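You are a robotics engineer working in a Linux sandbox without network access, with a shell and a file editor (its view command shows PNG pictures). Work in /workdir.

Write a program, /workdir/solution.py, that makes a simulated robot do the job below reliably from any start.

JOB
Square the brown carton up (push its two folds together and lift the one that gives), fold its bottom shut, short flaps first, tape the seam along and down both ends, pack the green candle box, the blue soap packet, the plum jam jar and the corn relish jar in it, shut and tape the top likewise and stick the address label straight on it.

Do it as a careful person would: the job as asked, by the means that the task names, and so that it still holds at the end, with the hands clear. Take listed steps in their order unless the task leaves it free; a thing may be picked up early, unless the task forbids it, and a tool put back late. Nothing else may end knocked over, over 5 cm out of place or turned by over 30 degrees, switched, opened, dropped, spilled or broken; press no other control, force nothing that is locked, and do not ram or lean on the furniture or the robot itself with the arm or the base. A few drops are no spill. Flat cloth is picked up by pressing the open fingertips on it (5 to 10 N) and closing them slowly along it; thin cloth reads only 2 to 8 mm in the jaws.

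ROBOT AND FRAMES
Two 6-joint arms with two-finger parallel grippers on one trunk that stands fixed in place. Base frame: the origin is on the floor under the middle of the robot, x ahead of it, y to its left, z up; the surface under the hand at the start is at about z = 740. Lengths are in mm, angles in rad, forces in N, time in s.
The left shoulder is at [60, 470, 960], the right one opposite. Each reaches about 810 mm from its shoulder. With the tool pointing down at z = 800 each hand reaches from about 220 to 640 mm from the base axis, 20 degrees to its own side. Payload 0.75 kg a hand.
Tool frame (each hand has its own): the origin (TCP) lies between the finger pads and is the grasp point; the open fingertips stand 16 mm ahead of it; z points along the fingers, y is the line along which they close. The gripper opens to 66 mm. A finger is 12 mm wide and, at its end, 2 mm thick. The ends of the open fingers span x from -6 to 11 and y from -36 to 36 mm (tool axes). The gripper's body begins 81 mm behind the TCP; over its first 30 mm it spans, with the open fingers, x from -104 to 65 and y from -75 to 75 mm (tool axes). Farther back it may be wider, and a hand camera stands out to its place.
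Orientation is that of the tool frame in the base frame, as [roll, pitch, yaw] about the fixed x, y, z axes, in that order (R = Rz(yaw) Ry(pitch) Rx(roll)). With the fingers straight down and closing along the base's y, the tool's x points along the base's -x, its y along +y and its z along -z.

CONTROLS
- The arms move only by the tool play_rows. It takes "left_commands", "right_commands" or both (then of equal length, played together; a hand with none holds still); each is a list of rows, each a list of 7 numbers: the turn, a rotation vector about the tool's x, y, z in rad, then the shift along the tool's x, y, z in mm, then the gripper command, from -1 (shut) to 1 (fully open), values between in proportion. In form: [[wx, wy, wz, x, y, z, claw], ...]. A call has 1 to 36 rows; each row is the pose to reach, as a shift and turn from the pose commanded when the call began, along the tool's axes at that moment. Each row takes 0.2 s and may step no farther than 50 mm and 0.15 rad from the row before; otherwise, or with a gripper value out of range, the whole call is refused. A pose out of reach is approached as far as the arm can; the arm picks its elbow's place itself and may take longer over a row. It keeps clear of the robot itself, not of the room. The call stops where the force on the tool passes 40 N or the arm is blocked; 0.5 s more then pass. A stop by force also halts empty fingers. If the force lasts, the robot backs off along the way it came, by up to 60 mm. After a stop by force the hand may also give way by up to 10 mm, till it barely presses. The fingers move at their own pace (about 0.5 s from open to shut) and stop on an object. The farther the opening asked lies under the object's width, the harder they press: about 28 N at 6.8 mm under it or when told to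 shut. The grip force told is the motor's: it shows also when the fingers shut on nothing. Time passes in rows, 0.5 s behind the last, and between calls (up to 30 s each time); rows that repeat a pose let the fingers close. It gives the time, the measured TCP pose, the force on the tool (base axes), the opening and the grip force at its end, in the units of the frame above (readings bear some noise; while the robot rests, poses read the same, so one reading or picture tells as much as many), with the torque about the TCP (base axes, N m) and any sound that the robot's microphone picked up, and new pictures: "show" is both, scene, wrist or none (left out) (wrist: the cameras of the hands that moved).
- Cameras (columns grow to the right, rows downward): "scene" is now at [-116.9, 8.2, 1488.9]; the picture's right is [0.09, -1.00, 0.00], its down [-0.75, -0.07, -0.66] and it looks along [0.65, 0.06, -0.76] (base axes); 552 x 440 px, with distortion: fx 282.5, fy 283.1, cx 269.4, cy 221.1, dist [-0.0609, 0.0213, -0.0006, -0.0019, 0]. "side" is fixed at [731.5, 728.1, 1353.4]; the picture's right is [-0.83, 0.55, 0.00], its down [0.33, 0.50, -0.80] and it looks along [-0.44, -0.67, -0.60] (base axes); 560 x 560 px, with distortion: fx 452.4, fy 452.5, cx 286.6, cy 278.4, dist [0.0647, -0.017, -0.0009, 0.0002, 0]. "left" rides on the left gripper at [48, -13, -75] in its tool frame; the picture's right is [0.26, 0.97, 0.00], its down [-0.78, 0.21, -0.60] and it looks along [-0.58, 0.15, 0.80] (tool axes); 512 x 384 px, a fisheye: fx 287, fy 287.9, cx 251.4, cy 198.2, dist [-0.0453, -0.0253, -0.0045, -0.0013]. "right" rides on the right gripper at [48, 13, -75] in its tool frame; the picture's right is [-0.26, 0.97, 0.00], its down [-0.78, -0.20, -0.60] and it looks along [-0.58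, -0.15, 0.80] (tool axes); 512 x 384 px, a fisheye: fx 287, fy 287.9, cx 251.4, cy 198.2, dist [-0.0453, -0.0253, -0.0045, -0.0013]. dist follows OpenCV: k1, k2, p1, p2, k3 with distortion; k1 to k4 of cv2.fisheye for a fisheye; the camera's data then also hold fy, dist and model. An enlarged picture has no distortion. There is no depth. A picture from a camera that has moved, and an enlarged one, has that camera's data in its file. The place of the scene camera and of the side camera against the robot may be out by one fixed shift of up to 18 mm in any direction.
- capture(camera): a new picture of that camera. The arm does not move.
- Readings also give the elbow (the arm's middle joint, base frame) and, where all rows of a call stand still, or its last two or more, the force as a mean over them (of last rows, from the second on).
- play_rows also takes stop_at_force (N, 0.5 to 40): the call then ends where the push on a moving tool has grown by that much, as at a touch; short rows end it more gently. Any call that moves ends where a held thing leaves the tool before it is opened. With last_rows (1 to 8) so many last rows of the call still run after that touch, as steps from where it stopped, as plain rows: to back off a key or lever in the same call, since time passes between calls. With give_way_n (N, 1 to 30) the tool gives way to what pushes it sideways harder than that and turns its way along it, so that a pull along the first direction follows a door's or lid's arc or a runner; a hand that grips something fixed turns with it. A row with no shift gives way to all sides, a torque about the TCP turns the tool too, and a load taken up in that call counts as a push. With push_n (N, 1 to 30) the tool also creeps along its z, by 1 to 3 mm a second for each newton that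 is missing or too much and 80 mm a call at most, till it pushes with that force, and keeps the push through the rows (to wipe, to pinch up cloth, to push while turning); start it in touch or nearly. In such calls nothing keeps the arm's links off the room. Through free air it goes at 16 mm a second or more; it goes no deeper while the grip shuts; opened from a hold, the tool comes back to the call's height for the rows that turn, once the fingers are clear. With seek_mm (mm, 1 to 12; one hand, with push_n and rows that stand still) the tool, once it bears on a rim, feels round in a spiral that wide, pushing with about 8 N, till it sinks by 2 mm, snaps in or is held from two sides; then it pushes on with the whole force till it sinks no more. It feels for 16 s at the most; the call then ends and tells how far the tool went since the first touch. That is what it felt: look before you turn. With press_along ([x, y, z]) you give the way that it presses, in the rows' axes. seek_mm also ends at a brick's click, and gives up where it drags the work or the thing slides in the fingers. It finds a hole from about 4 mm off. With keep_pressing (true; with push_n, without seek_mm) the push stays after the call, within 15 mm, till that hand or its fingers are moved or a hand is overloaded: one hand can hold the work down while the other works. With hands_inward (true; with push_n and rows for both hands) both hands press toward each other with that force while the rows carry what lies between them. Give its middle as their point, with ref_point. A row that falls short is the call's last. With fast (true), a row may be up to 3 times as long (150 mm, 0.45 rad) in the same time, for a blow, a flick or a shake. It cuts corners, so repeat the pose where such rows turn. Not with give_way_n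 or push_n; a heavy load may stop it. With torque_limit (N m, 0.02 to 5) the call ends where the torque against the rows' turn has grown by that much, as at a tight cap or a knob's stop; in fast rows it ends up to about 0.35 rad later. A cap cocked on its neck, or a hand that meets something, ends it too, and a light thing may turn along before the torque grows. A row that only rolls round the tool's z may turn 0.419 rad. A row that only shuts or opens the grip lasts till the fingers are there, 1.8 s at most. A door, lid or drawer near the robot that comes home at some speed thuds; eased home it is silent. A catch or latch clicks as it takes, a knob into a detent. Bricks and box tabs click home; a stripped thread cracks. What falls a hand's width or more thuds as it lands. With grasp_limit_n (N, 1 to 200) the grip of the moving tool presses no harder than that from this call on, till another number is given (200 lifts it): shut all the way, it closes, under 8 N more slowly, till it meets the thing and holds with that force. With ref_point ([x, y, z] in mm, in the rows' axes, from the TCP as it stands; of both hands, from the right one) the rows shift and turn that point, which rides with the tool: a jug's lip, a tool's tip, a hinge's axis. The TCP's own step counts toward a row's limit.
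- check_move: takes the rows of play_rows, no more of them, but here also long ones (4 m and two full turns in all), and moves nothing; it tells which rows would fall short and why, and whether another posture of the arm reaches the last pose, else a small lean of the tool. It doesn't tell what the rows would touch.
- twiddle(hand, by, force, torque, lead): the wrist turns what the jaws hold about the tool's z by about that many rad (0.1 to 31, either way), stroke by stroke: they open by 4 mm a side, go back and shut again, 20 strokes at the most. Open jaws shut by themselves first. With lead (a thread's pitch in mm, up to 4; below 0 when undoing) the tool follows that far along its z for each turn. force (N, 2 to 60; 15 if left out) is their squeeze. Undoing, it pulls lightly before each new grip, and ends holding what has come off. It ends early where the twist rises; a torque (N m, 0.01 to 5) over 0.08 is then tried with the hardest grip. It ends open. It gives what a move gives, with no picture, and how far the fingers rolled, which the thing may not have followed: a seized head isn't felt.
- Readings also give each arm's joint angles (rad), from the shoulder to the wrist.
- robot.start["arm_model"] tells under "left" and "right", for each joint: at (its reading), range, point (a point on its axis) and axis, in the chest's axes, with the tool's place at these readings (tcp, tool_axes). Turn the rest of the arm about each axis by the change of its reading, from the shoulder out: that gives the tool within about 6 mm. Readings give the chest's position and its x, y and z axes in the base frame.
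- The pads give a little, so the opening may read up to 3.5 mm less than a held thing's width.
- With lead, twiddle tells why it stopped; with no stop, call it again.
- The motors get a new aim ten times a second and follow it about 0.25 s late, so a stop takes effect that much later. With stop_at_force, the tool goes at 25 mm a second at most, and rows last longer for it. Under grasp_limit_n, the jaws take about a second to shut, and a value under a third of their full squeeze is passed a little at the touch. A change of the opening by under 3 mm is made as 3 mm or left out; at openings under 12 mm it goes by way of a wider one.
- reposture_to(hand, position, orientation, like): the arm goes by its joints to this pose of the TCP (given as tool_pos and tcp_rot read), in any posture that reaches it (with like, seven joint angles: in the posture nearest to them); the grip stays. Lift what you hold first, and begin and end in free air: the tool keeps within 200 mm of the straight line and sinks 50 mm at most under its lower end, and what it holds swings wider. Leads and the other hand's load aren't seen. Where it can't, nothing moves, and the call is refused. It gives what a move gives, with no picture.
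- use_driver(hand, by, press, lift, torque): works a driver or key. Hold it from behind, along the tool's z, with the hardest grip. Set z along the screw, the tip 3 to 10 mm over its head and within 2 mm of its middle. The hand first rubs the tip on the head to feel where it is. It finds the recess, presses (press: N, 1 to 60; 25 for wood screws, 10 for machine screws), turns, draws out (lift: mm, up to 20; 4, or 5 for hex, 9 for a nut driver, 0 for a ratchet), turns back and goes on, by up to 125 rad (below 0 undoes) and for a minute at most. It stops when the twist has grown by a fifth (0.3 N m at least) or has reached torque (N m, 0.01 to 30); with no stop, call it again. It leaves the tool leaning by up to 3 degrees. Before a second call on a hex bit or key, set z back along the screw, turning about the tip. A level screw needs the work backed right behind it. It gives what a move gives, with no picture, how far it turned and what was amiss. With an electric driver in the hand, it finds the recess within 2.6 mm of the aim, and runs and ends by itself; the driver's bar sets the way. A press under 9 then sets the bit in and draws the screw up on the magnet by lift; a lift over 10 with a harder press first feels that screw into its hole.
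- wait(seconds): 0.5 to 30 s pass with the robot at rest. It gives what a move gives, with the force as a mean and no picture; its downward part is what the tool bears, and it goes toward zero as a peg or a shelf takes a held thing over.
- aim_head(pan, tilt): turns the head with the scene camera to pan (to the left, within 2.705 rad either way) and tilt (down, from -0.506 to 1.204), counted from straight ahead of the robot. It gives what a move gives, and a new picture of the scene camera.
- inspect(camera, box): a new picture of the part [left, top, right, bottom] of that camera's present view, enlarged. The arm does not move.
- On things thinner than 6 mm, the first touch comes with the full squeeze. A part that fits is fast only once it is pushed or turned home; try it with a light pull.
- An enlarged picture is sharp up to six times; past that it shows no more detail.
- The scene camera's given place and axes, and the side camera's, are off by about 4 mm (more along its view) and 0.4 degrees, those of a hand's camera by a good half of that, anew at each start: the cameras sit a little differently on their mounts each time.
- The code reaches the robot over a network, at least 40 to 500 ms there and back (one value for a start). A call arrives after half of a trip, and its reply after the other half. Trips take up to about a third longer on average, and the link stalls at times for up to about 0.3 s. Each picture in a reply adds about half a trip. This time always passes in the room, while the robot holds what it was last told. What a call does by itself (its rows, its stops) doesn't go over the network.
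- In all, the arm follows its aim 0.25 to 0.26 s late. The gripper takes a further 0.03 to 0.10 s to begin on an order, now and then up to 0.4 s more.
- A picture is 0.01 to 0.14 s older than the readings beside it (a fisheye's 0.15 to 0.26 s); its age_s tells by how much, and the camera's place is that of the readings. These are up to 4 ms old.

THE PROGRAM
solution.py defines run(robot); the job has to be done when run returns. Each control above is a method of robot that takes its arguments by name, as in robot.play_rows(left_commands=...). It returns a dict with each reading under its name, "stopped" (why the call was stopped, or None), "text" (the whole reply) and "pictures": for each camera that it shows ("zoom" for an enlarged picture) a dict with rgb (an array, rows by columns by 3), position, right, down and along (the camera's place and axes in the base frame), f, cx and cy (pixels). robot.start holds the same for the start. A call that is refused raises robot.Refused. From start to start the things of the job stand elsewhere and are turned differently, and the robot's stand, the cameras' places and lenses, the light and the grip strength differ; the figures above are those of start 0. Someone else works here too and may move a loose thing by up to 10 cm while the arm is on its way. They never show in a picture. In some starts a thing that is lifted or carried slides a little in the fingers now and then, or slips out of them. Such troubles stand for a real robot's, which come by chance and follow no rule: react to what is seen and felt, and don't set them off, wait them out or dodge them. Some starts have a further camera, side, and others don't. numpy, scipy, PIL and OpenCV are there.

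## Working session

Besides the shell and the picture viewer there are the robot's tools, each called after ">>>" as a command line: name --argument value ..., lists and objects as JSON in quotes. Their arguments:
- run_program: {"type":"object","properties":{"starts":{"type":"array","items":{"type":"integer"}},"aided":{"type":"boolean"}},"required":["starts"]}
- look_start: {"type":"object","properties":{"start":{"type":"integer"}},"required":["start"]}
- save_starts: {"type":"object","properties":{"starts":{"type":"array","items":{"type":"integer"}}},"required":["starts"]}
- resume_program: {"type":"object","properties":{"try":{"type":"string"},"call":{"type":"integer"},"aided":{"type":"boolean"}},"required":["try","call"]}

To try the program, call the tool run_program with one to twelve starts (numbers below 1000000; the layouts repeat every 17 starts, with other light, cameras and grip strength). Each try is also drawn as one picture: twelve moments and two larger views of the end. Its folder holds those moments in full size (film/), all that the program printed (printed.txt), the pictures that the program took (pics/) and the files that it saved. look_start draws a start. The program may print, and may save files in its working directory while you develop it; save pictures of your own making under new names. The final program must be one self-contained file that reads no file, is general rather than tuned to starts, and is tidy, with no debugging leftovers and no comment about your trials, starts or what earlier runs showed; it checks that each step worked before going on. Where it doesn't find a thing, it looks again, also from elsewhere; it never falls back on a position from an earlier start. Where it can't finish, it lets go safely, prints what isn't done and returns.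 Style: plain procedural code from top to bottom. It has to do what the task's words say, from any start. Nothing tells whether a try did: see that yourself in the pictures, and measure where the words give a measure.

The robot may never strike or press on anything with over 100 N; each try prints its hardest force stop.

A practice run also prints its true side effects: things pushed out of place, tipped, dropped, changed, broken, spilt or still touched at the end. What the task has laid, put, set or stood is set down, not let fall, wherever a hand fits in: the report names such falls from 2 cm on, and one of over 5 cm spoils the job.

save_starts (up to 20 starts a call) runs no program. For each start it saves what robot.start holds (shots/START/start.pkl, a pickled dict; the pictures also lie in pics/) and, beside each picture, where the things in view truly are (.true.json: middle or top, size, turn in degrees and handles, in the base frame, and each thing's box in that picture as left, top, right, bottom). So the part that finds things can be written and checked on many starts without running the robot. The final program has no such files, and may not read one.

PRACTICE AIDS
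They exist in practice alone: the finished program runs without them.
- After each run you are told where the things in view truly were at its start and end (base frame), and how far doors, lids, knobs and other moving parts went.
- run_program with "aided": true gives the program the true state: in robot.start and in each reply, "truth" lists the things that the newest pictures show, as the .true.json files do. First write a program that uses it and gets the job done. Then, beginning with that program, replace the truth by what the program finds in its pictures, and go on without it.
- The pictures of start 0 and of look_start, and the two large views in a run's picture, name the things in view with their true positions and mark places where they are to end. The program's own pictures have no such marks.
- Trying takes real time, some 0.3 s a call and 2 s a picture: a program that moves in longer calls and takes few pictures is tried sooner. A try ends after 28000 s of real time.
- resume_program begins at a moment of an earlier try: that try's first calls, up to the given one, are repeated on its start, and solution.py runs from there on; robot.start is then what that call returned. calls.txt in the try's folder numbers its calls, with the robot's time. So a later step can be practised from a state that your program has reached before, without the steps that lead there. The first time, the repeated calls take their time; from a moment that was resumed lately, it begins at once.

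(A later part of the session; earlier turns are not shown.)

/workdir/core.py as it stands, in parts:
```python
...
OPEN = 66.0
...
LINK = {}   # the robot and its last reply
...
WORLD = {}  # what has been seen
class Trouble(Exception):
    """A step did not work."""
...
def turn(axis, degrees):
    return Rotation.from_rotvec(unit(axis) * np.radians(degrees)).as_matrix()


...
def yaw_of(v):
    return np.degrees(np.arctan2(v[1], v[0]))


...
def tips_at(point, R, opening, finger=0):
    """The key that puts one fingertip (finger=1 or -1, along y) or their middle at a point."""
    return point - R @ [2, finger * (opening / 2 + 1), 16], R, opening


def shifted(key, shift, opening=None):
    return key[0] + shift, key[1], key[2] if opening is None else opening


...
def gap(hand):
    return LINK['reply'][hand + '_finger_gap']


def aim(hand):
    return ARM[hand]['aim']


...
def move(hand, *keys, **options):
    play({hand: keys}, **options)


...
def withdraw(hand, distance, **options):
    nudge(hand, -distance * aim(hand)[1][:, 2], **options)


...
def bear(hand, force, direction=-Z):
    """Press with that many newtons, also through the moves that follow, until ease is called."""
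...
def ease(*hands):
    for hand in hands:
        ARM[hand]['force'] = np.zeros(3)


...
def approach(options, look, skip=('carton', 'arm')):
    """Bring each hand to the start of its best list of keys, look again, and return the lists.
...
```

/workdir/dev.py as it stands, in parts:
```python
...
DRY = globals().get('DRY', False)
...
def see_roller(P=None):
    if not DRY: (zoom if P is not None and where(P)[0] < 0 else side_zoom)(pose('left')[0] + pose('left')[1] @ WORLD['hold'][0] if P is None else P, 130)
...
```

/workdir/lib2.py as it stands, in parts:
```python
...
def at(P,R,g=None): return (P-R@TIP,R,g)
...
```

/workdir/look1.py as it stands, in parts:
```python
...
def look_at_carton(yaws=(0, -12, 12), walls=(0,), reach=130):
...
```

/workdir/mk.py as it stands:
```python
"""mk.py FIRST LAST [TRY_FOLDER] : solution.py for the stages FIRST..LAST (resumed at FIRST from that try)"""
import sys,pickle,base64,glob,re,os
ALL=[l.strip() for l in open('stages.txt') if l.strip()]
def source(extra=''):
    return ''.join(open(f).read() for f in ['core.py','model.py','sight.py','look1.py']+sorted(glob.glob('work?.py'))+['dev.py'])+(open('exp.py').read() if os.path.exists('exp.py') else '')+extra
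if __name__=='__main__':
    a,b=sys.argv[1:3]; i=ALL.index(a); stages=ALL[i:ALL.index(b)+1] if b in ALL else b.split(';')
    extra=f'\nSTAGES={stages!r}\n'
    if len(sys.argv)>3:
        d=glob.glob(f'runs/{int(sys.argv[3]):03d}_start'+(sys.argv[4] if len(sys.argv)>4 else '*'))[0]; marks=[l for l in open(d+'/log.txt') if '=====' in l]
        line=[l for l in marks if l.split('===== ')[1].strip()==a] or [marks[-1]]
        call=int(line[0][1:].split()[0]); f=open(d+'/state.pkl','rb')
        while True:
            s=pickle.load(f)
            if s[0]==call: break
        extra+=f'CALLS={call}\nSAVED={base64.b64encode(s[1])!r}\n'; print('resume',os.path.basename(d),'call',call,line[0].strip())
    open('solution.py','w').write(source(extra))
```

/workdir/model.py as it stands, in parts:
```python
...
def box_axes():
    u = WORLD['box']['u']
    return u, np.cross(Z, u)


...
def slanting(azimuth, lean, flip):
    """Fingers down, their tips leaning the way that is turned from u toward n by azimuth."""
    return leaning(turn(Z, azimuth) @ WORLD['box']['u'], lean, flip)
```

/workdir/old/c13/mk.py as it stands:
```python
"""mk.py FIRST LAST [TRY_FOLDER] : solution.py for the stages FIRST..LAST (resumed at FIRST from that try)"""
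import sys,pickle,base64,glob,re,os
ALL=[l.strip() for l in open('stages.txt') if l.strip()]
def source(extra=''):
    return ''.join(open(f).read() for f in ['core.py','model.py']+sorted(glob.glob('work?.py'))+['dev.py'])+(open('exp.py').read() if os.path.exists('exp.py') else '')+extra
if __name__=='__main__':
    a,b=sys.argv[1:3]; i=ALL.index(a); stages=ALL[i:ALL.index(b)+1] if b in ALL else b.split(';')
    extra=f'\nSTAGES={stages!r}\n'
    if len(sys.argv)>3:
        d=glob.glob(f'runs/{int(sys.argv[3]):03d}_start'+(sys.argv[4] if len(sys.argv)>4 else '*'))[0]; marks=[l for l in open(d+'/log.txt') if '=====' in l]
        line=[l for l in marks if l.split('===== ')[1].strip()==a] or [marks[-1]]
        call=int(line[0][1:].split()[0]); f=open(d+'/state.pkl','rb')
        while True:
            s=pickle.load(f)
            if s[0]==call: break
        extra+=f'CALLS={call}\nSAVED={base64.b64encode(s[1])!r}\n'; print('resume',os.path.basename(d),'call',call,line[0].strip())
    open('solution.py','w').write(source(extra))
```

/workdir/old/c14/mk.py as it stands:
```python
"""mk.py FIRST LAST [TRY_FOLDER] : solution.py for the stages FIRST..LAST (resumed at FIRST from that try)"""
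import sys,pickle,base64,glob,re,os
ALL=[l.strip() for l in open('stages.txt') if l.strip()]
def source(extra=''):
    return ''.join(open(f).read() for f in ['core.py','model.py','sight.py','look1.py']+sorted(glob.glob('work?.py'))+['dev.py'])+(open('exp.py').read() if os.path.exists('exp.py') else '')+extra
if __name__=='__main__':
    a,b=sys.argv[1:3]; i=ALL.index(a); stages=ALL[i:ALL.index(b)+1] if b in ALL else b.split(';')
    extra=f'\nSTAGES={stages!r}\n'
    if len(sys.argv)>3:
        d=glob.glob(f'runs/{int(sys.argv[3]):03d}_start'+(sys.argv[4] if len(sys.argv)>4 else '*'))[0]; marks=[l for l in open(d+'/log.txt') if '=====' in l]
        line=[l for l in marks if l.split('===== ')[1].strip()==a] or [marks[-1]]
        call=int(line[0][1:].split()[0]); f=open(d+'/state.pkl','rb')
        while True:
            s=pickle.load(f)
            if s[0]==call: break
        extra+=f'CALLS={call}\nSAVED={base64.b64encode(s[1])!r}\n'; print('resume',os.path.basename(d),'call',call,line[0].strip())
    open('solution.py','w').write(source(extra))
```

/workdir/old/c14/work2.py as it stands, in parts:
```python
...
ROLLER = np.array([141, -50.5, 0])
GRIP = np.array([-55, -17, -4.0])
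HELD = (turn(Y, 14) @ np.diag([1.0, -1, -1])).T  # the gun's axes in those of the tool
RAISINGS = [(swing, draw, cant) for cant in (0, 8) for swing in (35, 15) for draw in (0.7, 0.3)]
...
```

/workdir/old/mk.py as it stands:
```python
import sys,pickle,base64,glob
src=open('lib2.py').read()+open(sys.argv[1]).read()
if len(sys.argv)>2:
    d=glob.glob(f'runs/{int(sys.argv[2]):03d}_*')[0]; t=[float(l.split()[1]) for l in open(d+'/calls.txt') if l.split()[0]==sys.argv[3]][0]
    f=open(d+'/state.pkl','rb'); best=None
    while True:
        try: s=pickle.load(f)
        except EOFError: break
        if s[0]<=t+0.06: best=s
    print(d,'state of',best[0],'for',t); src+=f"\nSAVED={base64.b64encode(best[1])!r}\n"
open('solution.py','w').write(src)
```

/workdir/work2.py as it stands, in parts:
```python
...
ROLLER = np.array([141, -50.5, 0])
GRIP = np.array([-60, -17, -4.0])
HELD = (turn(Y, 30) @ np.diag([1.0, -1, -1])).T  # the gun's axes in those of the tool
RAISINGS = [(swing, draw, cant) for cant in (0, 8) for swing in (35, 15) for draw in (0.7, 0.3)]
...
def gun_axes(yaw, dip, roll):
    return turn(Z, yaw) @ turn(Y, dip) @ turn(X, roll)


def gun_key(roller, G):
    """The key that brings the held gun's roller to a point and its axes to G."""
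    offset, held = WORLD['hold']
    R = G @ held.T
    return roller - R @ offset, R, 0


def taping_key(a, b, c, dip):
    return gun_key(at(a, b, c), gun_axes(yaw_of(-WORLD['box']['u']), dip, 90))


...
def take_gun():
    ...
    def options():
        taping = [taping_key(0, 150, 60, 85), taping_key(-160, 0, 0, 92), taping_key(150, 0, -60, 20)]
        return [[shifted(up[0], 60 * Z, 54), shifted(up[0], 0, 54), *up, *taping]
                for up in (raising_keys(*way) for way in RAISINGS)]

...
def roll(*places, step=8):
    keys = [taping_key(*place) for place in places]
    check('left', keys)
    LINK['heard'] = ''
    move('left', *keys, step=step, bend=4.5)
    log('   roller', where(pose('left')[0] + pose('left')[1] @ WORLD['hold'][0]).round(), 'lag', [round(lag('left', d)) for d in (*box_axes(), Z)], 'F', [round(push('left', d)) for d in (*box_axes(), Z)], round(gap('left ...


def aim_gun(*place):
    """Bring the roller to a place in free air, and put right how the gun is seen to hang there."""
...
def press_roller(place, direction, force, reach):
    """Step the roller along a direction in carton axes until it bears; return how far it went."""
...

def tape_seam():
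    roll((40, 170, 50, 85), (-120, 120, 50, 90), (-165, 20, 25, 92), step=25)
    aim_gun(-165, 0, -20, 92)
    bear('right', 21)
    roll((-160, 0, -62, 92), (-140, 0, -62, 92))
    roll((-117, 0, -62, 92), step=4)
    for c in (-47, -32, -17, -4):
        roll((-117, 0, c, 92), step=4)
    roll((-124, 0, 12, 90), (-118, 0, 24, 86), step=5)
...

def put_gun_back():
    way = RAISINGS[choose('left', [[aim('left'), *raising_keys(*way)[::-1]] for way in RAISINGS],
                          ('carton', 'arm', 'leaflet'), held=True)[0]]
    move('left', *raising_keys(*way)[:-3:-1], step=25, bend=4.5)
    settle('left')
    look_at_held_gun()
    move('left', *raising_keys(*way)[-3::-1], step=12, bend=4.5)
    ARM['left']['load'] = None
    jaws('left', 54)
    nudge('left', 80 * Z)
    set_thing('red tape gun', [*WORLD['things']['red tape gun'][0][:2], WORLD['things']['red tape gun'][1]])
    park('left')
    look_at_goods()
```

```bash
cd /workdir && cat work3.py work4.py
```

```text
# --------------------------------------------------- turning over and packing

FLOOR = 2 * CARD + TABLE - RIM['upright']
# Where each good goes: a, b, height over the floor, its tilt as it is let go, the hand's pitch.
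PLACES = {'green candle box': (38, -56, 0, 20, 0), 'blue soap packet': (38, -55, 40, 16, 0),
          'plum jam jar': (68, 16, 0, 0, 12), 'corn relish jar': (0, 16, 0, 0, -15)}


def flipping_keys(hand, aside, yaw, way, lead, swing, flip):
    """Two fingertips on one long wall roll the carton over; shut tips (way=0) are its pivot.

    The tips hold on card only where they meet it nearly square.
    """
    start, first = WORLD['box']['middle'], yaw_of(WORLD['box']['u'])
    keys = []
    for share, angle, height in ((0, 0, 110), (0, 0, 145), (1, 0, 165), (1, 12, 175), (1, 28, 188), (1, 50, 190),
                                 (1, 70, 186), (1, 90, 178), (1, 110, 170), (1, 130, 163), (1, 150, 150),
                                 (1, 168, 128), (1, 183, 104), (1, 183, 72)):
        out = heading(first + share * (yaw - first) + 90 * SIDE[hand])
        point = start + share * (WORLD['station'] + aside * Y - start) + (SHORT / 2 + 3) * out + height * Z
        roll = way * (angle + lead)
        along, slant = turn(out, roll) @ np.cross(out, Z), 12 * cosd(roll) + swing * sind(roll)
        keys.append(tips_at(point, axes(-turn(along, slant) @ out, flip * along), OPEN * abs(way)))
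    return [shifted(keys[0], SIDE[hand] * out * box_axes()[1]) for out in (35, 8)] + keys


def turn_over():
    def options(hand, roller, *place):
        ways = [(way, lead, swing) for lead in (15, 32) for swing in (6, -6) for way in (1, -1)]
        return [flipping_keys(hand, *place, *way, flip) for way in (ways if hand == roller else [(0, 0, 0)])
                for flip in (1, -1)]

    plan = max([(roller, aside, yaw) for roller in HANDS for aside in (0, 50) for yaw in (34, 24, 12)],
               key=lambda plan: min(rate(h, options(h, *plan))[0] for h in HANDS))
    log('   option', plan)
    keys = approach({h: lambda h=h: options(h, *plan) for h in HANDS}, look_at_carton)
    n = box_axes()[1]
    inward = {h: -SIDE[h] * n for h in HANDS}
    play({h: k[1:2] for h, k in keys.items()}, step=15)
    before = {h: lag(h, inward[h]) for h in HANDS}
    for _ in range(8):
        play({h: [shifted(aim(h), 4 * inward[h])] for h in HANDS})
        if sum(lag(h, inward[h]) - before[h] for h in HANDS) > 7 or DRY:
            break
    else:
        raise Trouble('the carton is not between the hands')
    fix = {h: n * ((pose(h)[0] - k[2][0]) @ n) for h, k in keys.items()}
    for h in HANDS:
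        ARM[h]['force'] = 8 * inward[h]
    play({h: [shifted(k[2], fix[h])] * 2 for h, k in keys.items()})
    log(fix); note('clamped')
    for a, b in ((3, 4), (4, 10), (10, 16)):
        across = unit((keys['left'][b - 1][0] - keys['right'][b - 1][0]) * [1, 1, 0])
        for h in HANDS:
            inward[h] = -SIDE[h] * across
            ARM[h]['force'] = 8 * inward[h]
        play({h: [shifted(key, fix[h]) for key in k[a:b]] for h, k in keys.items()}, step=8, bend=5)
        note(f'key {b}'); peek()
    ease(*HANDS)
    play({h: [shifted(aim(h), -12 * inward[h]), shifted(aim(h), -45 * inward[h] + 30 * Z)] for h in HANDS}, step=8)
    set_box(state='upright', flaps_up=FLAP, folds=[0, 0, 0, 0], wall=180 - WORLD['box']['wall'],
            middle=WORLD['station'] + plan[1] * Y, u=heading(plan[2]))
    look_at_carton()


def spreading_keys(side, swing, flip):
    """The shut fingers lay a long flap outward from inside; it springs half way back."""
    R = slanting(swing - 90 * side, 30, flip)
    keys = [tips_at(on_long_flap(side, 0, 62, fold) - side * box_axes()[1] * 9 * cosd(fold), R, 0)
            for fold in (22, 10, 0, -15, -30, -45, -60, -75, -82)]
    return [shifted(keys[0], 70 * Z), *keys, shifted(keys[-1], 110 * Z)]


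def spread_flaps():
    keys = approach({h: lambda h=h: [spreading_keys(SIDE[h], swing, flip) for swing in (0, 25, -25) for flip in (1, -1)]
                     for h in HANDS}, look_at_carton, ('carton',))
    play({h: k[1:-1] for h, k in keys.items()}, step=9)
    note('spread'); peek()
    play({h: k[-1:] for h, k in keys.items()}, step=14)
    set_box(spread=50, folds=[-40, 0, -40, 0])
    look_at_carton()
    park('right')


def grip_on(name, yaw, pitch):
    """The key that has a good between the open jaws, with the camera's side toward yaw."""
    centre, height = WORLD['things'][name][0], GOODS[name][2]
    return tips_at(centre + (height / 2 - 11 - height / 5) * Z, leaning(heading(yaw), pitch), OPEN)


def grips_on(name, pitch):
    yaws = range(0, 360, 30) if 'jar' in name else WORLD['things'][name][1] + np.array([0, 180])
    return [grip_on(name, yaw, pitch) for yaw in yaws]


def take(name, options):
    keys = grip(name, options, GOODS[name][1])
    position, R, _ = keys[1]
    centre, half, turned = WORLD['blocks'].pop(name)
    ARM['left']['load'] = np.array([[*R.T @ (centre + s * (half[0] - half[1]) * turned[:, 0] - position),
                                     np.hypot(half[1], half[2])] for s in (1, -1)])
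    return keys


def let_go(opening):
    ARM['left']['load'] = None
    jaws('left', opening)


def room_at(name, point, low_keys):
    """How far a good at this point is from the carton's station and from the left hand at these keys."""
    half, turned = np.array(GOODS[name]) / 2, turn(Z, WORLD['things'][name][1])
    balls = hand_balls(0)
    station = block(WORLD['station'] + 10 * Y, [LONG + 80, SHORT + 80, 400], turn(Z, STATION_YAW))
    return min(distance_to_block(point, station) - half[0],
               *[(distance_to_block(p + balls[:, :3] @ R.T, (point, half, turned)) - balls[:, 3]).min()
                 for p, R, _ in low_keys])


def free_place(name, low_keys):
    """The nearest place out of the way among the other things, and how high a good is lifted to it."""
    start, radius = WORLD['things'][name][0], np.hypot(*GOODS[name][:2]) / 2 - 8 * ('jar' in name)
    front = min(WORLD['things'][good][0][0] for good in GOODS)
    gun = WORLD['things']['red tape gun'][0]
    found = []
    for x in np.arange(max(front, 240), gun[0], 15):
        for y in np.arange(start[1], gun[1] + 160, 15):
            place = np.array([x, y, start[2]])
            room = np.min([distance_to_block(np.linspace(start, place, 12), other) - radius
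                           for key, other in WORLD['blocks'].items() if key != name], 0)
            lift = 7 if room.min() >= min(12, room[0]) else 85
            cost = (np.linalg.norm(place - start) + lift + 20 * max(0, 35 - room_at(name, place, low_keys))
                    + 20 * max(0, 35 - room[-1]))
            found.append((cost, place, lift))
    return min(found, key=lambda f: f[0])[1:]


def clear_goods():
    """Set those goods aside that stand where the carton is made up."""
    low_keys = [*fold_path('left', [2], fold_ways()['left'])[1:3],
                *[flipping_keys('left', 15, yaw, 0, 0, 0, 1)[-1] for yaw in (24, 34)]]
    for name in sorted(GOODS, key=lambda name: -WORLD['things'][name][0][1]):
        if room_at(name, WORLD['things'][name][0], low_keys) > 8:
            continue
        LINK['dry width'] = GOODS[name][1]

        def options():
            place, lift = free_place(name, low_keys)
            way = place - WORLD['things'][name][0]
            return [[shifted(k, 70 * Z), k, shifted(k, lift * Z, 0), (k[0] + way + lift * Z, turn(Z, swing) @ k[1], 0),
                     (k[0] + way, turn(Z, swing) @ k[1], 0)]
                    for swing in (0, 50) for pitch in (0, 12, -12) for k in grips_on(name, pitch)]

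        keys = take(name, options)
        centre, yaw = WORLD['things'][name]
        place = centre + keys[-1][0] - keys[1][0]
        log('   option: slide', name, centre[:2], place[:2], (keys[2][0] - keys[1][0])[2], [round(room_at(name, p, low_keys)) for p in (centre, place)])
        move('left', *keys[2:], step=12)
        let_go(OPEN)
        LINK['dry width'] = 0
        set_thing(name, [*place[:2], yaw + angle_between(keys[1][1], keys[-1][1])])
        nudge('left', 80 * Z)


def packing_keys(name, offset):
    """Boxes go in tilted, so that the hand keeps off the back flap."""
    a, b, c, tilt, pitch = PLACES[name]
    u = WORLD['box']['u']
    keys = []
    for inward, up, least in ((1, 185, 20), (1, 110, 10), (0.5, 50, 0), (0.3, 6, 0), (0, 0, 0)):
        R = turn(u, -max(tilt, least)) @ leaning(u, pitch)
        rise = GOODS[name][2] / 2 * cosd(tilt) + GOODS[name][1] / 2 * sind(tilt) + 4
        keys.append((at(a, b + inward * 1.6 * tilt, FLOOR + c + rise + up) + R @ offset, R, 0))
    return keys


def pack(name):
    LINK['dry width'] = GOODS[name][1]
    keys = take(name, lambda: [[shifted(k, 70 * Z), k, shifted(k, 110 * Z, 0)]
                               for k in grips_on(name, PLACES[name][4])])
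    note('gripped')
    offset = keys[1][1].T @ (keys[1][0] - WORLD['things'][name][0])
    move('left', keys[2], step=20)
    keys = approach({'left': lambda: [packing_keys(name, offset)]}, look_at_carton)['left']
    move('left', *keys[1:3], step=16)
    settle('left')
    move('left', *keys[3:], step=7)
    note('placed'); peek()
    let_go(min(OPEN, GOODS[name][1] + 14))
    LINK['dry width'] = 0
    withdraw('left', 35, step=10)
    move('left', *[shifted(k, 0, aim('left')[2]) for k in keys[1::-1]], step=20)
    see_goods()


def pack_all():
    for name in PLACES:
        pack(name)


# ------------------------------------------------------ the top and the label

LABEL_PLACE = -43.0  # across the carton


def far_flap_keys(azimuth, lean, flip):
    """The shut left fingers fold the far flap and hold it on their own side of the seam."""
    R = slanting(azimuth, lean, flip)
    keys = [tips_at(on_short_flap(1, b, r, fold), R, 0)
            for fold, b, r in ((0, 0, 66), (25, 0, 62), (45, 5, 58), (70, 18, 56), (90, 28, 55), (102, 28, 55))]
    return [shifted(keys[0], 25 * box_axes()[0] + 8 * Z), *keys, shifted(keys[-1], 110 * Z + 10 * box_axes()[1])]


def shut_top():
    """The goods lie under the far flap, so that one is held until the back flap covers it."""
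    keys = approach({'left': lambda: [far_flap_keys(azimuth, lean, flip) for azimuth in (215, 235)
                                      for lean in (35, 28) for flip in (1, -1)],
                     'right': lambda: [creasing_keys(-1, 0, 170, roll, flip)
                                       for roll in (0, 10, -10, -20) for flip in (1, -1)]}, look_at_carton)
    half = len(keys['right']) // 2 + 1
    play({h: k[1:7] for h, k in keys.items()}, step=6)
    set_box(folds=[-40, 95, -40, 92])
    note('short flaps'); peek()
    move('right', *keys['right'][7:half], step=6)
    move('right', *keys['right'][half:], step=10)
    back = approach({'right': lambda: back_flap_options(-45)}, look_at_carton, ('carton',))['right']
    move('right', *back[1:-5], step=7)
    set_box(folds=[-40, 90, 88, 92])
    note('back flap'); peek()
    move('left', keys['left'][-1], step=15)
    front = approach({'left': lambda: front_flap_options(-45)}, look_at_carton)['left']
    move('left', *front[1:], step=7)
    hold_seam(back[-5:])


def label_key(centre, yaw, slant, flip, tilt, opening):
    """The key that has the flat label by the right corner of its free end."""
    right, ahead = heading(yaw), heading(yaw + 90)
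    R = axes((ahead * sind(slant) - right * cosd(slant)) * cosd(tilt) - Z * sind(tilt), flip * Z)
    return tips_at(centre - 43 * ahead + 16 * right, R, opening)


def labelling_keys(slant, flip):
    centre, yaw = WORLD['things']['address label']
    pinch, ahead = label_key(centre, yaw, slant, flip, 10, 30), heading(yaw + 90)
    there = label_key(at(0, LABEL_PLACE, 0), yaw_of(WORLD['box']['u']) - 90, slant, flip, 4, 0)
    return [shifted(pinch, -45 * pinch[1][:, 2] - 15 * ahead), pinch, shifted(pinch, 10 * Z - 10 * ahead, 0),
            shifted(pinch, 40 * Z - 20 * ahead, 0), shifted(pinch, 130 * Z - 20 * ahead, 0),
            shifted(there, 110 * Z), shifted(there, 75 * Z), shifted(there, 10 * Z)]


def pressing_options(places, opening):
    return [[shifted(key, up * Z) for key in (tips_at(at(*place), R, opening) for place in places) for up in (25, 0, 25)]
            for R in (slanting(-90, lean, flip) for lean in (15, 25, 35) for flip in (1, -1))]


def stick_label():
    park('left')
    keys = approach({'right': lambda: [labelling_keys(slant, flip) for slant in (25, 10, 40) for flip in (1, -1)]},
                    lambda: look_at('address label'), ('carton', 'arm', 'feeder'))['right']
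    move('right', keys[1], step=10)
    settle('right'); see_label('at')
    jaws('right', 0); note('shut')
    move('right', *keys[2:5], step=10)
    move('right', *keys[5:7], step=16)
    settle('right'); see_label('over')
    u = WORLD['box']['u']
    for up in (55, 40, 25, 10):
        move('right', shifted(keys[7], (up - 10) * Z + up**2 / 170 * u), step=6); see_label(f'up {up}')
    press = approach({'left': lambda: pressing_options([(a, LABEL_PLACE + b, 0) for a, b in ((28, 10), (-28, 10), (-28, -20), (28, -20))], 27)}, look_at_carton, ('carton',))['left']
    move('left', press[1], step=8)
    bear('left', 7); see_label('held')
    move('right', shifted(aim('right'), 8 * Z, 16), shifted(aim('right'), 8 * Z, 16))
    withdraw('right', 60, step=8); see_label('gone')
    park('right')
    for i in range(2, len(press) - 1, 3):
        ease('left')
        move('left', *press[i:i + 3], step=10)
        bear('left', 8)
    ease('left')
    move('left', shifted(aim('left'), 80 * Z))
    park('left'); peek(); see_label('end')
```

```bash
cd /workdir && ls runs | tail -8; cat runs/085_start1/log.txt | cut -c1-170 | head -60; echo; cat runs/086_start1/log.txt | cut -c1-170 | tail -40
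```

```text
082_start1
082_start2
082_start3
083_start0
083_start1
084_start1
085_start1
086_start1
[254 457.8] ===== e1
[255 463.8]    roller [-159.   27.    9.] lag [0, 1, 18] F [-2, -5, 3] 22 
[260 468.3]    held [ 2. -1.  1.  0.  2.  0.] m 0.58 roller [-165.    4.  -21.] err c [ 3. -1. -8.] h [ 2. -1. -8.]
[262 470.6] held l: e=[0.3 0.9 0.5] F=[ 2. -6. -6.] gap=22 r: e=[-2.3  0.2 13.8] F=[ 3.  4. 20.] gap=66
[263 473.2]    roller [-139.    0.  -61.] lag [-1, 0, -1] F [3, 5, 8] 22 
[264 475.0]    roller [-130.    0.  -62.] lag [6, -1, -1] F [5, 4, 7] 22 
[264 475.0] 21.9 22.2 [-0.32, 0.31, 0.05]
[265 476.2]    roller [-126.    1.  -62.] lag [6, -1, -1] F [6, 5, 8] 22 
[265 476.2] 22.1 22.2 [-0.39, 0.35, 0.12]
[266 477.4]    roller [-120.    1.  -62.] lag [7, -1, -1] F [6, 5, 7] 22 
[266 477.4] 22.4 23.9 [-0.35, 0.45, 0.11]
[267 478.6]    roller [-115.    1.  -62.] lag [7, -1, -1] F [6, 4, 7] 23 
[267 478.6] 22.8 24.2 [-0.39, 0.46, 0.11]
[268 479.8]    roller [-110.    1.  -62.] lag [8, -2, -2] F [5, 5, 6] 23 
[268 479.8] 23.1 25.0 [-0.36, 0.51, 0.1]
[269 481.1]    roller [-105.    1.  -62.] lag [9, -1, -1] F [7, 5, 8] 24 
[269 481.1] 23.6 24.9 [-0.32, 0.54, 0.09]
[270 482.3]    roller [-100.    2.  -62.] lag [9, -2, -1] F [6, 6, 7] 24 
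[270 482.3] 24.0 25.1 [-0.42, 0.56, 0.08]
[271 482.3]    true [362.  10.] yaw 32 wall 89 bbf=90 fbf=90 lbf=92 rbf=92
[272 482.3] !! ['heard: rip']
[272 484.2]    roller [-97.   2. -48.] lag [8, -1, 0] F [4, 0, 9] 24 heard: rip
[273 485.8]    roller [-96.   1. -33.] lag [7, -1, 0] F [3, 0, 9] 24 
[274 487.4]    roller [-95.   1. -18.] lag [7, 0, -1] F [3, -1, 8] 24 
[275 487.4] !! ['heard: rip']
[275 489.0]    roller [-95.   1.  -4.] lag [7, -1, -1] F [4, -1, 8] 24 heard: rip
[276 492.7]    roller [-169.   60.   51.] lag [0, -1, -1] F [4, 5, 5] 22 
[277 492.7]    true [362.  10.] yaw 32 wall 89 bbf=90 fbf=90 lbf=92 rbf=92
[278 492.7]    held [ 5. -2. -2.  0. -2. -0.] m 0.53 roller [-171.   49.   47.] err c [ 1. -0. -6.] h [ 1.  1. -6.]
[278 492.7] ===== end
[278 492.7] END
[279 492.7]    true [362.  10.] yaw 32 wall 89 bbf=90 fbf=90 lbf=92 rbf=92
[280 492.7]    true [362.  10.] yaw 32 wall 89 bbf=90 fbf=90 lbf=92 rbf=92

[337 631.8] ===== e1(25,-66,-4.)
[337 631.8]    e1(25,-66,-4.) left option 5/8 margin 0.04 q4 0.89 elbow 1.43 {}
[340 637.2]    held [ 4. -1. -3.  1. -3. -2.] m 0.59 roller [ 283.  171. -118.] err c [-0. -0. -4.] h [ 1.  1. -5.]
[347 660.2]    saw tape [546. 409. -92.] m 0.65
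[347 660.2]    saw candle [333. 484. -98.] m 0.43 err [-0. -0.  1.]
[347 660.2]    saw soap [419. 327.  -2.] m 0.55 err [-1. -2.  2.]
[347 660.2]    saw jam [335. 372.  -0.] m 0.53 err [ 0. -3.  0.]
[347 660.2]    saw relish [324. 293.  -0.] m 0.75 err [ 0. -2.  0.]
[347 660.2]    e1(25,-66,-4.) left option 1/8 margin 0.03 q4 0.93 elbow 1.31 {}
[351 671.8]    saw tape [550. 428. -90.] m 0.30 err [ 8. 16.  1.]
[354 681.8]    saw tape [546. 409. -92.] m 0.65
[354 681.8]    saw candle [333. 484. -98.] m 0.43 err [-0.  0.  1.]
[354 681.8]    saw soap [419. 328.  -0.] m 0.54 err [-1. -1.  4.]
[354 681.8]    saw jam [335. 372.   0.] m 0.53 err [ 0. -3.  0.]
[354 681.8]    saw relish [324. 293.  -0.] m 0.74 err [ 0. -2.  0.]
[354 681.8]    e1(25,-66,-4.) left option 1/8 margin 0.03 q4 0.93 elbow 1.31 {}
[358 693.2]    saw tape [549. 430. -90.] m 0.26 err [ 7. 18.  1.]
[361 703.4]    saw tape [546. 409. -92.] m 0.65
[361 703.4]    saw candle [333. 484. -98.] m 0.43 err [-0. -0.  1.]
[361 703.4]    saw soap [419. 327.  -1.] m 0.60 err [-1. -2.  3.]
[361 703.4]    saw jam [335. 372.   0.] m 0.53 err [ 0. -3.  0.]
[361 703.4]    saw relish [324. 293.  -0.] m 0.75 err [ 0. -2.  0.]
[361 703.4]    e1(25,-66,-4.) left option 1/8 margin 0.03 q4 0.93 elbow 1.31 {}
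[365 715.2]    saw tape [550. 428. -90.] m 0.30 err [ 8. 16.  1.]
[368 725.2]    saw tape [546. 409. -92.] m 0.65
[368 725.2]    saw candle [332. 484. -98.] m 0.43 err [-1. -0.  1.]
[368 725.2]    saw soap [419. 327.  -1.] m 0.59 err [-1. -2.  3.]
[368 725.2]    saw jam [335. 372.  -0.] m 0.54 err [ 0. -3.  0.]
[368 725.2]    saw relish [324. 293.  -0.] m 0.72 err [ 0. -2.  0.]
[368 725.2]    e1(25,-66,-4.) left option 1/8 margin 0.03 q4 0.93 elbow 1.31 {}
[372 736.7]    saw tape [550. 427. -90.] m 0.29 err [ 8. 15.  1.]
[375 746.7]    saw tape [546. 409. -92.] m 0.65
[375 746.7]    saw candle [333. 484. -98.] m 0.43 err [-0. -0.  1.]
[375 746.7]    saw soap [419. 327.  -1.] m 0.60 err [-1. -2.  3.]
[375 746.7]    saw jam [335. 372.   0.] m 0.54 err [ 0. -3.  0.]
[375 746.7]    saw relish [324. 293.  -0.] m 0.72 err [ 0. -2.  0.]
[375 746.7] TROUBLE the work does not stay put
[375 746.7] END
[376 746.7]    true [363.  10.] yaw 33 wall 89 bbf=90 fbf=90 ftf=2 lbf=92 rbf=92
[377 746.7]    true [363.  10.] yaw 33 wall 89 bbf=90 fbf=90 ftf=2 lbf=92 rbf=92
```

```bash
cd /workdir && cat tmp/g5.py; cat tmp/S.py; cat tmp/lg.sh; nproc; free -g | head -2
```

```text
import sys,json,glob,pickle; sys.path.insert(0,'/workdir')
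import mk, numpy as np
M={'DRY':True}; exec(compile(mk.source(),'sol','exec'),M); globals().update({k:v for k,v in M.items() if k[0]!='_'})
np.set_printoptions(precision=2)
for h in HANDS: ARM[h]={'load':None,'q':np.array([0,-.3,1.6,0,1.6,0]),'aim':(0,0,0)}
WORLD.update(blocks={},things={})
for lean in (-35,-25,14,25,32):
    H=M['HELD']=(turn(Y,lean)@np.diag([1.,-1,-1])).T; WORLD['hold']=H@(ROLLER-GRIP),H
    for state,x,yaw in (('standing',365,35),('standing',392,31),('upright',365,42),('upright',392,31)):
        set_box(state=state,middle=[x,5],u=heading(yaw),wall=90); out=[]
        for pl in ((-160,0,-62,92),(-116,0,26,84),(118,0,30,70),(155,0,10,25),(125,0,-60,25),(140,0,-60,60)):
            k=taping_key(*pl); qs=postures('left',*k[:2])
            q=min(qs,key=lambda q:q[4],default=None)
            out.append('   none   ' if q is None else f"{q[3]:5.2f},{q[4]:5.2f},{q[5]:5.2f} e{q[2]-CRANK:.1f}"+(f" s{clearances('left',q,22,('arm',))['stand'][0]:.0f}" if pl[0]<-150 else ''))
        print(lean,state[:2],x,' | '.join(out))
"""loads the program's namespace for offline work"""
import sys,glob,json,pickle,numpy as np,cv2; sys.path.insert(0,'/workdir')
np.set_printoptions(precision=1,suppress=True,linewidth=200)
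for _f in ['core.py','model.py','sight.py']+sorted(glob.glob('/workdir/look?.py')): exec(compile(open(_f).read(),_f,'exec'))
from vis import load
def draw(pic,parts,im=None,col=(0,255,0)):
    im=pic['rgb'][...,::-1].copy() if im is None else im
    w,n=outline(pic,parts)
    for p in project(pic,w@np.vstack(parts)): cv2.circle(im,tuple(np.round(p*8).astype(int)),6,col,-1,cv2.LINE_AA,3)
    return im
def sheet(ims,cols,w,h,f='/workdir/tmp/m.png'):
    ims=[cv2.resize(i,(w,h),interpolation=cv2.INTER_AREA) for i in ims]; ims+=[ims[0]*0]*(-len(ims)%cols)
    cv2.imwrite(f,np.vstack([np.hstack(ims[i:i+cols]) for i in range(0,len(ims),cols)]))
def unpickle(f):
    f=open(f,'rb')
    while True:
        try: yield pickle.load(f)
        except EOFError: return
#!/bin/bash
# lg.sh RUN START [FROM_STAGE] [WIDTH]
f=$(ls -d /workdir/runs/$(printf %03d $1)_start$2*|head -1)/log.txt
sed -n "/===== ${3:-survey}/,\$p" $f | grep -v option | sed 's/np.float64//g; s/array//g; s/  */ /g; s/\[ /[/g; s/ [a-z][a-z]f=-\?0\b//g; s/z=\[740.0, 74[34].0\]//' | cut -c1-${4:-170}
2
               total        used        free      shared  buff/cache   available
Mem:               3           0           3           0           0           3
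```

```bash
cd /workdir && export OMP_NUM_THREADS=1 && mkdir -p old/c15 && cp *.py stages.txt old/c15/ && sed -i 's/for lean in (-35,-25,14,25,32)/for lean in (14,22,26)/; s/for pl in (.*):$/for pl in ((-160,0,-55,100),(-88,0,-55,106),(-112,0,26,84),(118,0,30,70),(155,0,0,8),(120,0,-58,8),(130,0,-58,66)):/; s/(.upright.,365,42)/("upright",365,42),("upright",365,50)/' tmp/g5.py && python3 tmp/g5.py
```

```text
14 st 365  0.62,-1.01,-0.68 e1.5 s128 |  0.45,-1.02,-0.63 e1.7 |  0.56,-0.80,-0.41 e1.6 | -0.35,-0.72, 0.68 e1.6 | -0.61,-0.79, 1.90 e1.4 | -0.45,-0.93, 1.73 e1.5 | -0.33,-0.96, 0.68 e1.7
14 st 392  0.46,-0.99,-0.54 e1.6 s128 |  0.27,-0.99,-0.49 e1.7 |  0.36,-0.74,-0.22 e1.6 | -0.55,-0.72, 0.88 e1.5 | -0.80,-0.73, 2.11 e1.1 | -0.62,-0.84, 1.89 e1.2 | -0.49,-0.93, 0.83 e1.5
14 up 365  0.71,-1.15,-0.69 e1.4 s44 |  0.56,-1.18,-0.66 e1.5 |  0.64,-1.04,-0.40 e1.6 | -0.08,-0.97, 0.42 e1.8 | -0.36,-1.02, 1.64 e1.6 | -0.25,-1.15, 1.55 e1.6 | -0.11,-1.21, 0.49 e1.8
14 up 365  0.86,-1.14,-0.87 e1.1 s44 |  0.73,-1.17,-0.81 e1.4 |  0.82,-1.08,-0.57 e1.5 |  0.17,-1.01, 0.23 e1.9 | -0.17,-1.12, 1.51 e1.8 | -0.06,-1.27, 1.46 e1.8 |  0.10,-1.27, 0.38 e1.9
14 up 392  0.41,-1.17,-0.44 e1.6 s44 |  0.24,-1.20,-0.43 e1.7 |  0.29,-0.98,-0.12 e1.7 | -0.45,-0.93, 0.72 e1.6 | -0.69,-0.84, 1.96 e1.1 | -0.56,-0.95, 1.80 e1.2 | -0.43,-1.12, 0.72 e1.5
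22 st 365  0.49,-1.16,-0.59 e1.5 s102 |  0.32,-1.18,-0.55 e1.6 |  0.47,-0.99,-0.33 e1.6 | -0.19,-0.89, 0.55 e1.6 | -0.32,-0.77, 1.69 e1.4 | -0.20,-0.93, 1.57 e1.5 | -0.19,-1.13, 0.59 e1.7
22 st 392  0.35,-1.15,-0.46 e1.6 s102 |  0.17,-1.17,-0.43 e1.7 |  0.30,-0.94,-0.17 e1.6 | -0.35,-0.87, 0.71 e1.5 | -0.50,-0.68, 1.86 e1.2 | -0.35,-0.82, 1.70 e1.3 | -0.33,-1.08, 0.71 e1.5
22 up 365  0.59,-1.29,-0.63 e1.3 s18 |  0.45,-1.33,-0.59 e1.5 |  0.57,-1.21,-0.34 e1.6 |  0.02,-1.16, 0.36 e1.8 | -0.11,-1.03, 1.51 e1.6 | -0.02,-1.17, 1.45 e1.6 | -0.01,-1.38, 0.46 e1.8
22 up 365  0.73,-1.25,-0.79 e1.1 s18 |  0.60,-1.30,-0.73 e1.3 |  0.72,-1.23,-0.50 e1.4 |  0.22,-1.21, 0.21 e1.9 |  0.07,-1.14, 1.41 e1.8 |  0.16,-1.29, 1.39 e1.8 |  0.18,-1.45, 0.36 e1.9
22 up 392  0.33,-1.33,-0.40 e1.6 s18 |  0.16,-1.37,-0.39 e1.7 |  0.26,-1.17,-0.09 e1.7 | -0.30,-1.09, 0.62 e1.6 | -0.43,-0.82, 1.76 e1.2 | -0.31,-0.94, 1.64 e1.2 | -0.30,-1.26, 0.65 e1.5
26 st 365  0.44,-1.24,-0.56 e1.5 s90 |  0.27,-1.26,-0.52 e1.6 |  0.44,-1.08,-0.30 e1.6 | -0.12,-0.98, 0.50 e1.6 | -0.18,-0.77, 1.58 e1.5 | -0.07,-0.93, 1.49 e1.5 | -0.13,-1.21, 0.56 e1.7
26 st 392  0.30,-1.23,-0.44 e1.6 s90 |  0.12,-1.25,-0.40 e1.7 |  0.28,-1.04,-0.15 e1.6 | -0.27,-0.95, 0.65 e1.5 | -0.35,-0.67, 1.74 e1.2 | -0.21,-0.82, 1.60 e1.3 | -0.26,-1.15, 0.67 e1.5
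26 up 365  0.54,-1.35,-0.60 e1.3 s6 |  0.39,-1.40,-0.57 e1.5 |  0.54,-1.29,-0.32 e1.5 |  0.05,-1.25, 0.34 e1.8 |  0.01,-1.04, 1.44 e1.6 |  0.09,-1.18, 1.41 e1.6 |  0.03,-1.46, 0.44 e1.8
26 up 365  0.67,-1.31,-0.76 e1.1 s6 |  0.54,-1.36,-0.71 e1.3 |  0.68,-1.31,-0.47 e1.4 |  0.25,-1.31, 0.21 e1.9 |  0.19,-1.16, 1.36 e1.8 |  0.27,-1.30, 1.35 e1.8 |  0.22,-1.53, 0.35 e1.9
26 up 392  0.29,-1.41,-0.38 e1.5 s6 |  0.12,-1.44,-0.38 e1.6 |  0.26,-1.26,-0.08 e1.7 | -0.24,-1.16, 0.58 e1.6 | -0.29,-0.81, 1.66 e1.2 | -0.19,-0.95, 1.57 e1.2 | -0.24,-1.33, 0.62 e1.5
```

```bash
cd /workdir && export OMP_NUM_THREADS=1 && python3 - <<'E'
s=open('work2.py').read()
s=s.replace("GRIP = np.array([-60, -17, -4.0])","GRIP = np.array([-55, -17, -4.0])").replace("turn(Y, 30) @ np.diag","turn(Y, 14) @ np.diag")
s=s.replace('''def taping_key(a, b, c, dip):
    return gun_key(at(a, b, c), gun_axes(yaw_of(-WORLD['box']['u']), dip, 90))
''','''def taping_key(a, b, c, dip, twist=0):
    """The gun gives in the jaws like a spring, which twist winds up."""
    u, n = box_axes()
    position, R, opening = gun_key(at(a, b, c), gun_axes(yaw_of(-u), dip, 90))
    return position, turn(-n, twist) @ R, opening
''')
s=s.replace("round(gap('left')), LINK['heard'][-40:])\n","round(gap('left'),1), LINK['heard'][-40:])\n    return LINK['heard']\n")
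i=s.index('def tape_seam'); j=s.index('def put_gun_back')
s=s[:i]+'''def tape_near_end():
    """Start the tape low on the near wall; the right hand keeps the carton from sliding."""
    roll((40, 170, 50, 85), (-120, 120, 50, 90), (-165, 20, 25, 90), step=25)
    aim_gun(-165, 0, -20, 90)
    bear('right', 21)
    for twist in (12, 16, 20):
        roll((-158, 0, -59, 90), (-140, 0, -59, 90))
        heard = roll((-127, 0, -59, 90, twist), (-127, 0, -25, 90, twist), step=4); see_roller(at(-120, 0, -20))
        if 'rip' in heard or DRY:
            break
    else:
        raise Trouble('the tape does not stick to the near end')
    roll((-127, 0, -7, 90, twist), (-128, 0, 5, 90), (-116, 0, 24, 86), step=4)
    see_roller(at(-120, 0, -20))


def tape_along():
    """The first stretch of tape holds the flaps, so the right hand can make way."""
    look_at_carton()
    aim_gun(-112, 0, 26, 84)
    top = 26 - press_roller((-112, 0, 26, 84), -Z, 7, 60)
    roll((-80, 0, top, 82))
    ease('right')
    move('right', shifted(aim('right'), 35 * Z), shifted(aim('right'), 60 * Z - 150 * box_axes()[1]), step=20)
    roll((0, 0, top, 80))
    roll((119, 0, top, 78))


def tape_far_end():
    """Dab the tape over the far edge, roll it down and tip the blade against it."""
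    def stop_keys(R):
        return [tips_at(at(a, 0, c), R, OPEN) for a, c in ((-165, 20), (-140, -22), (-122, -22))]

    look_at_carton()
    keys = approach({'right': lambda: [stop_keys(slanting(0, lean, flip)) for lean in (50, 40, 30) for flip in (-1, 1)]},
                    look_at_carton)['right']
    move('right', *keys[1:], step=10)
    roll((119, 0, 30, 70), (155, 0, 25, 35), step=12)
    aim_gun(152, 0, 6, 8)
    for c in (6, -2, -10):
        roll((142, 0, c, 8), (123, 0, c, 8), step=4); see_roller()
    roll((123, 0, -30, 8), step=4); see_roller()
    roll((123, 0, -50, 8), step=4); see_roller()
    for dip in (40, 50, 58, 66):
        if 'snap' in roll((127, 0, -50, dip), step=5):
            break
    roll((170, 0, -45, 60), (165, 30, 50, 70), step=15); see_roller(at(120, 0, -20))
    withdraw('right', 60)


def tape_seam():
    tape_near_end()
    tape_along()
    tape_far_end()


'''+s[j:]
s=s.replace("taping_key(150, 0, -60, 20)]","taping_key(150, 0, -50, 8)]")
open('work2.py','w').write(s)
E
python3 mk.py tape_seam put_gun_back 83 1; python3 dry.py 1
```

```text
resume 083_start1 call 254 [254 457.8] ===== tape_seam
--- 1: 284 calls 748.4 s, cpu 10 stick_label:l(arm=-11)
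   option: slide blue soap packet [410. 298.] [429. 328.] 7.0 [3, 26]
   option ('right', 0, 24)
```

>>> resume_program --try "083_start1" --call 254 --aided true

```text
start 1: the program ran to its end; ended at 595 s after 75 calls; force stops 0; side effects: none; picture: runs/087_start1/film.png
truly, at the start (base frame, mm): brown carton middle [415.0, 105.0, 742.0], turned -90.0 degrees; green candle box middle [333.0, 484.0, 760.0], turned -99.0 degrees; brown carton inside top [370.0, 105.0, 828.0], turned -90.0 degrees; blue soap packet middle [410.0, 298.0, 755.0], turned -4.0 degrees; plum jam jar middle [335.0, 375.0, 773.0], turned 77.0 degrees; corn relish jar middle [324.0, 295.0, 773.0], turned -175.0 degrees; address label middle [495.0, -300.0, 815.0], turned -90.0 degrees; brown carton back bottom flap middle [321.0, -65.0, 752.0], turned to 0.0 degrees (shut 90.0, open 0.0); brown carton back wall middle [415.0, -65.0, 752.0], turned to 178.0 degrees (shut 90.0, open 0.0); brown carton front bottom flap middle [321.0, 105.0, 742.0], turned to 0.0 degrees (shut 90.0, open 0.0); brown carton left bottom flap middle [325.0, 140.0, 749.0], turned to 0.0 degrees (shut 90.0, open 0.0); brown carton back top flap middle [509.0, -65.0, 752.0], turned to 0.0 degrees (shut 90.0, open 0.0); brown carton left wall middle [415.0, 140.0, 749.0], turned to 2.0 degrees (shut 90.0, open 0.0); brown carton front top flap middle [509.0, 105.0, 742.0], turned to 0.0 degrees (shut 90.0, open 0.0); brown carton left top flap middle [505.0, 140.0, 749.0], turned to 0.0 degrees (shut 90.0, open 0.0); red tape gun middle [550.0, 406.0, 769.0], turned -82.0 degrees
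truly, at the end (base frame, mm): brown carton middle [320.0, 85.0, 876.0], turned -147.0 degrees; green candle box middle [333.0, 484.0, 760.0], turned -99.0 degrees; brown carton inside top [366.0, 12.0, 921.0], turned -147.0 degrees; blue soap packet middle [420.0, 329.0, 755.0], turned -4.0 degrees; plum jam jar middle [335.0, 375.0, 773.0], turned 77.0 degrees; corn relish jar middle [324.0, 295.0, 773.0], turned -175.0 degrees; address label middle [495.0, -300.0, 815.0], turned -90.0 degrees; brown carton right wall middle [263.0, -55.0, 876.0], turned to 89.2 degrees (shut 90.0, open 0.0); brown carton right bottom flap middle [299.0, -32.0, 921.0], turned to 92.5 degrees (shut 90.0, open 0.0); brown carton right top flap middle [263.0, -55.0, 787.0], turned to -0.1 degrees (shut 90.0, open 0.0); brown carton back bottom flap middle [388.0, -26.0, 927.0], turned to 90.3 degrees (shut 90.0, open 0.0); brown carton front bottom flap middle [343.0, 48.0, 927.0], turned to 90.3 degrees (shut 90.0, open 0.0); brown carton back wall middle [411.0, -63.0, 876.0], turned to 90.8 degrees (shut 90.0, open 0.0); brown carton left bottom flap middle [432.0, 54.0, 922.0], turned to 92.0 degrees (shut 90.0, open 0.0); brown carton front top flap middle [320.0, 84.0, 783.0], turned to 1.3 degrees (shut 90.0, open 0.0); brown carton left wall middle [468.0, 77.0, 876.0], turned to 89.2 degrees (shut 90.0, open 0.0)
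truly, parts that move: brown carton back bottom flap turns from 90 (shut) to 0 (open) degrees: 0 at the start, 0 to 90.4 on the way, 90.3 at the end; brown carton back wall turns from 90 (shut) to 0 (open) degrees: 178 at the start, 90.5 to 178 on the way, 90.8 at the end; brown carton front bottom flap turns from 90 (shut) to 0 (open) degrees: 0 at the start, 0 to 90.4 on the way, 90.3 at the end; brown carton left bottom flap turns from 90 (shut) to 0 (open) degrees: 0 at the start, 0 to 93.4 on the way, 92 at the end; brown carton back top flap turns from 90 (shut) to 0 (open) degrees: 0 at the start, 0 to 0 on the way, 0 at the end; brown carton left wall turns from 90 (shut) to 0 (open) degrees: 2 at the start, 2 to 89.5 on the way, 89.2 at the end; brown carton front top flap turns from 90 (shut) to 0 (open) degrees: 0 at the start, 0 to 1.7 on the way, 1.3 at the end; brown carton left top flap turns from 90 (shut) to 0 (open) degrees: 0 at the start, 0 to 0.8 on the way, 0.8 at the end
done 593.2
```

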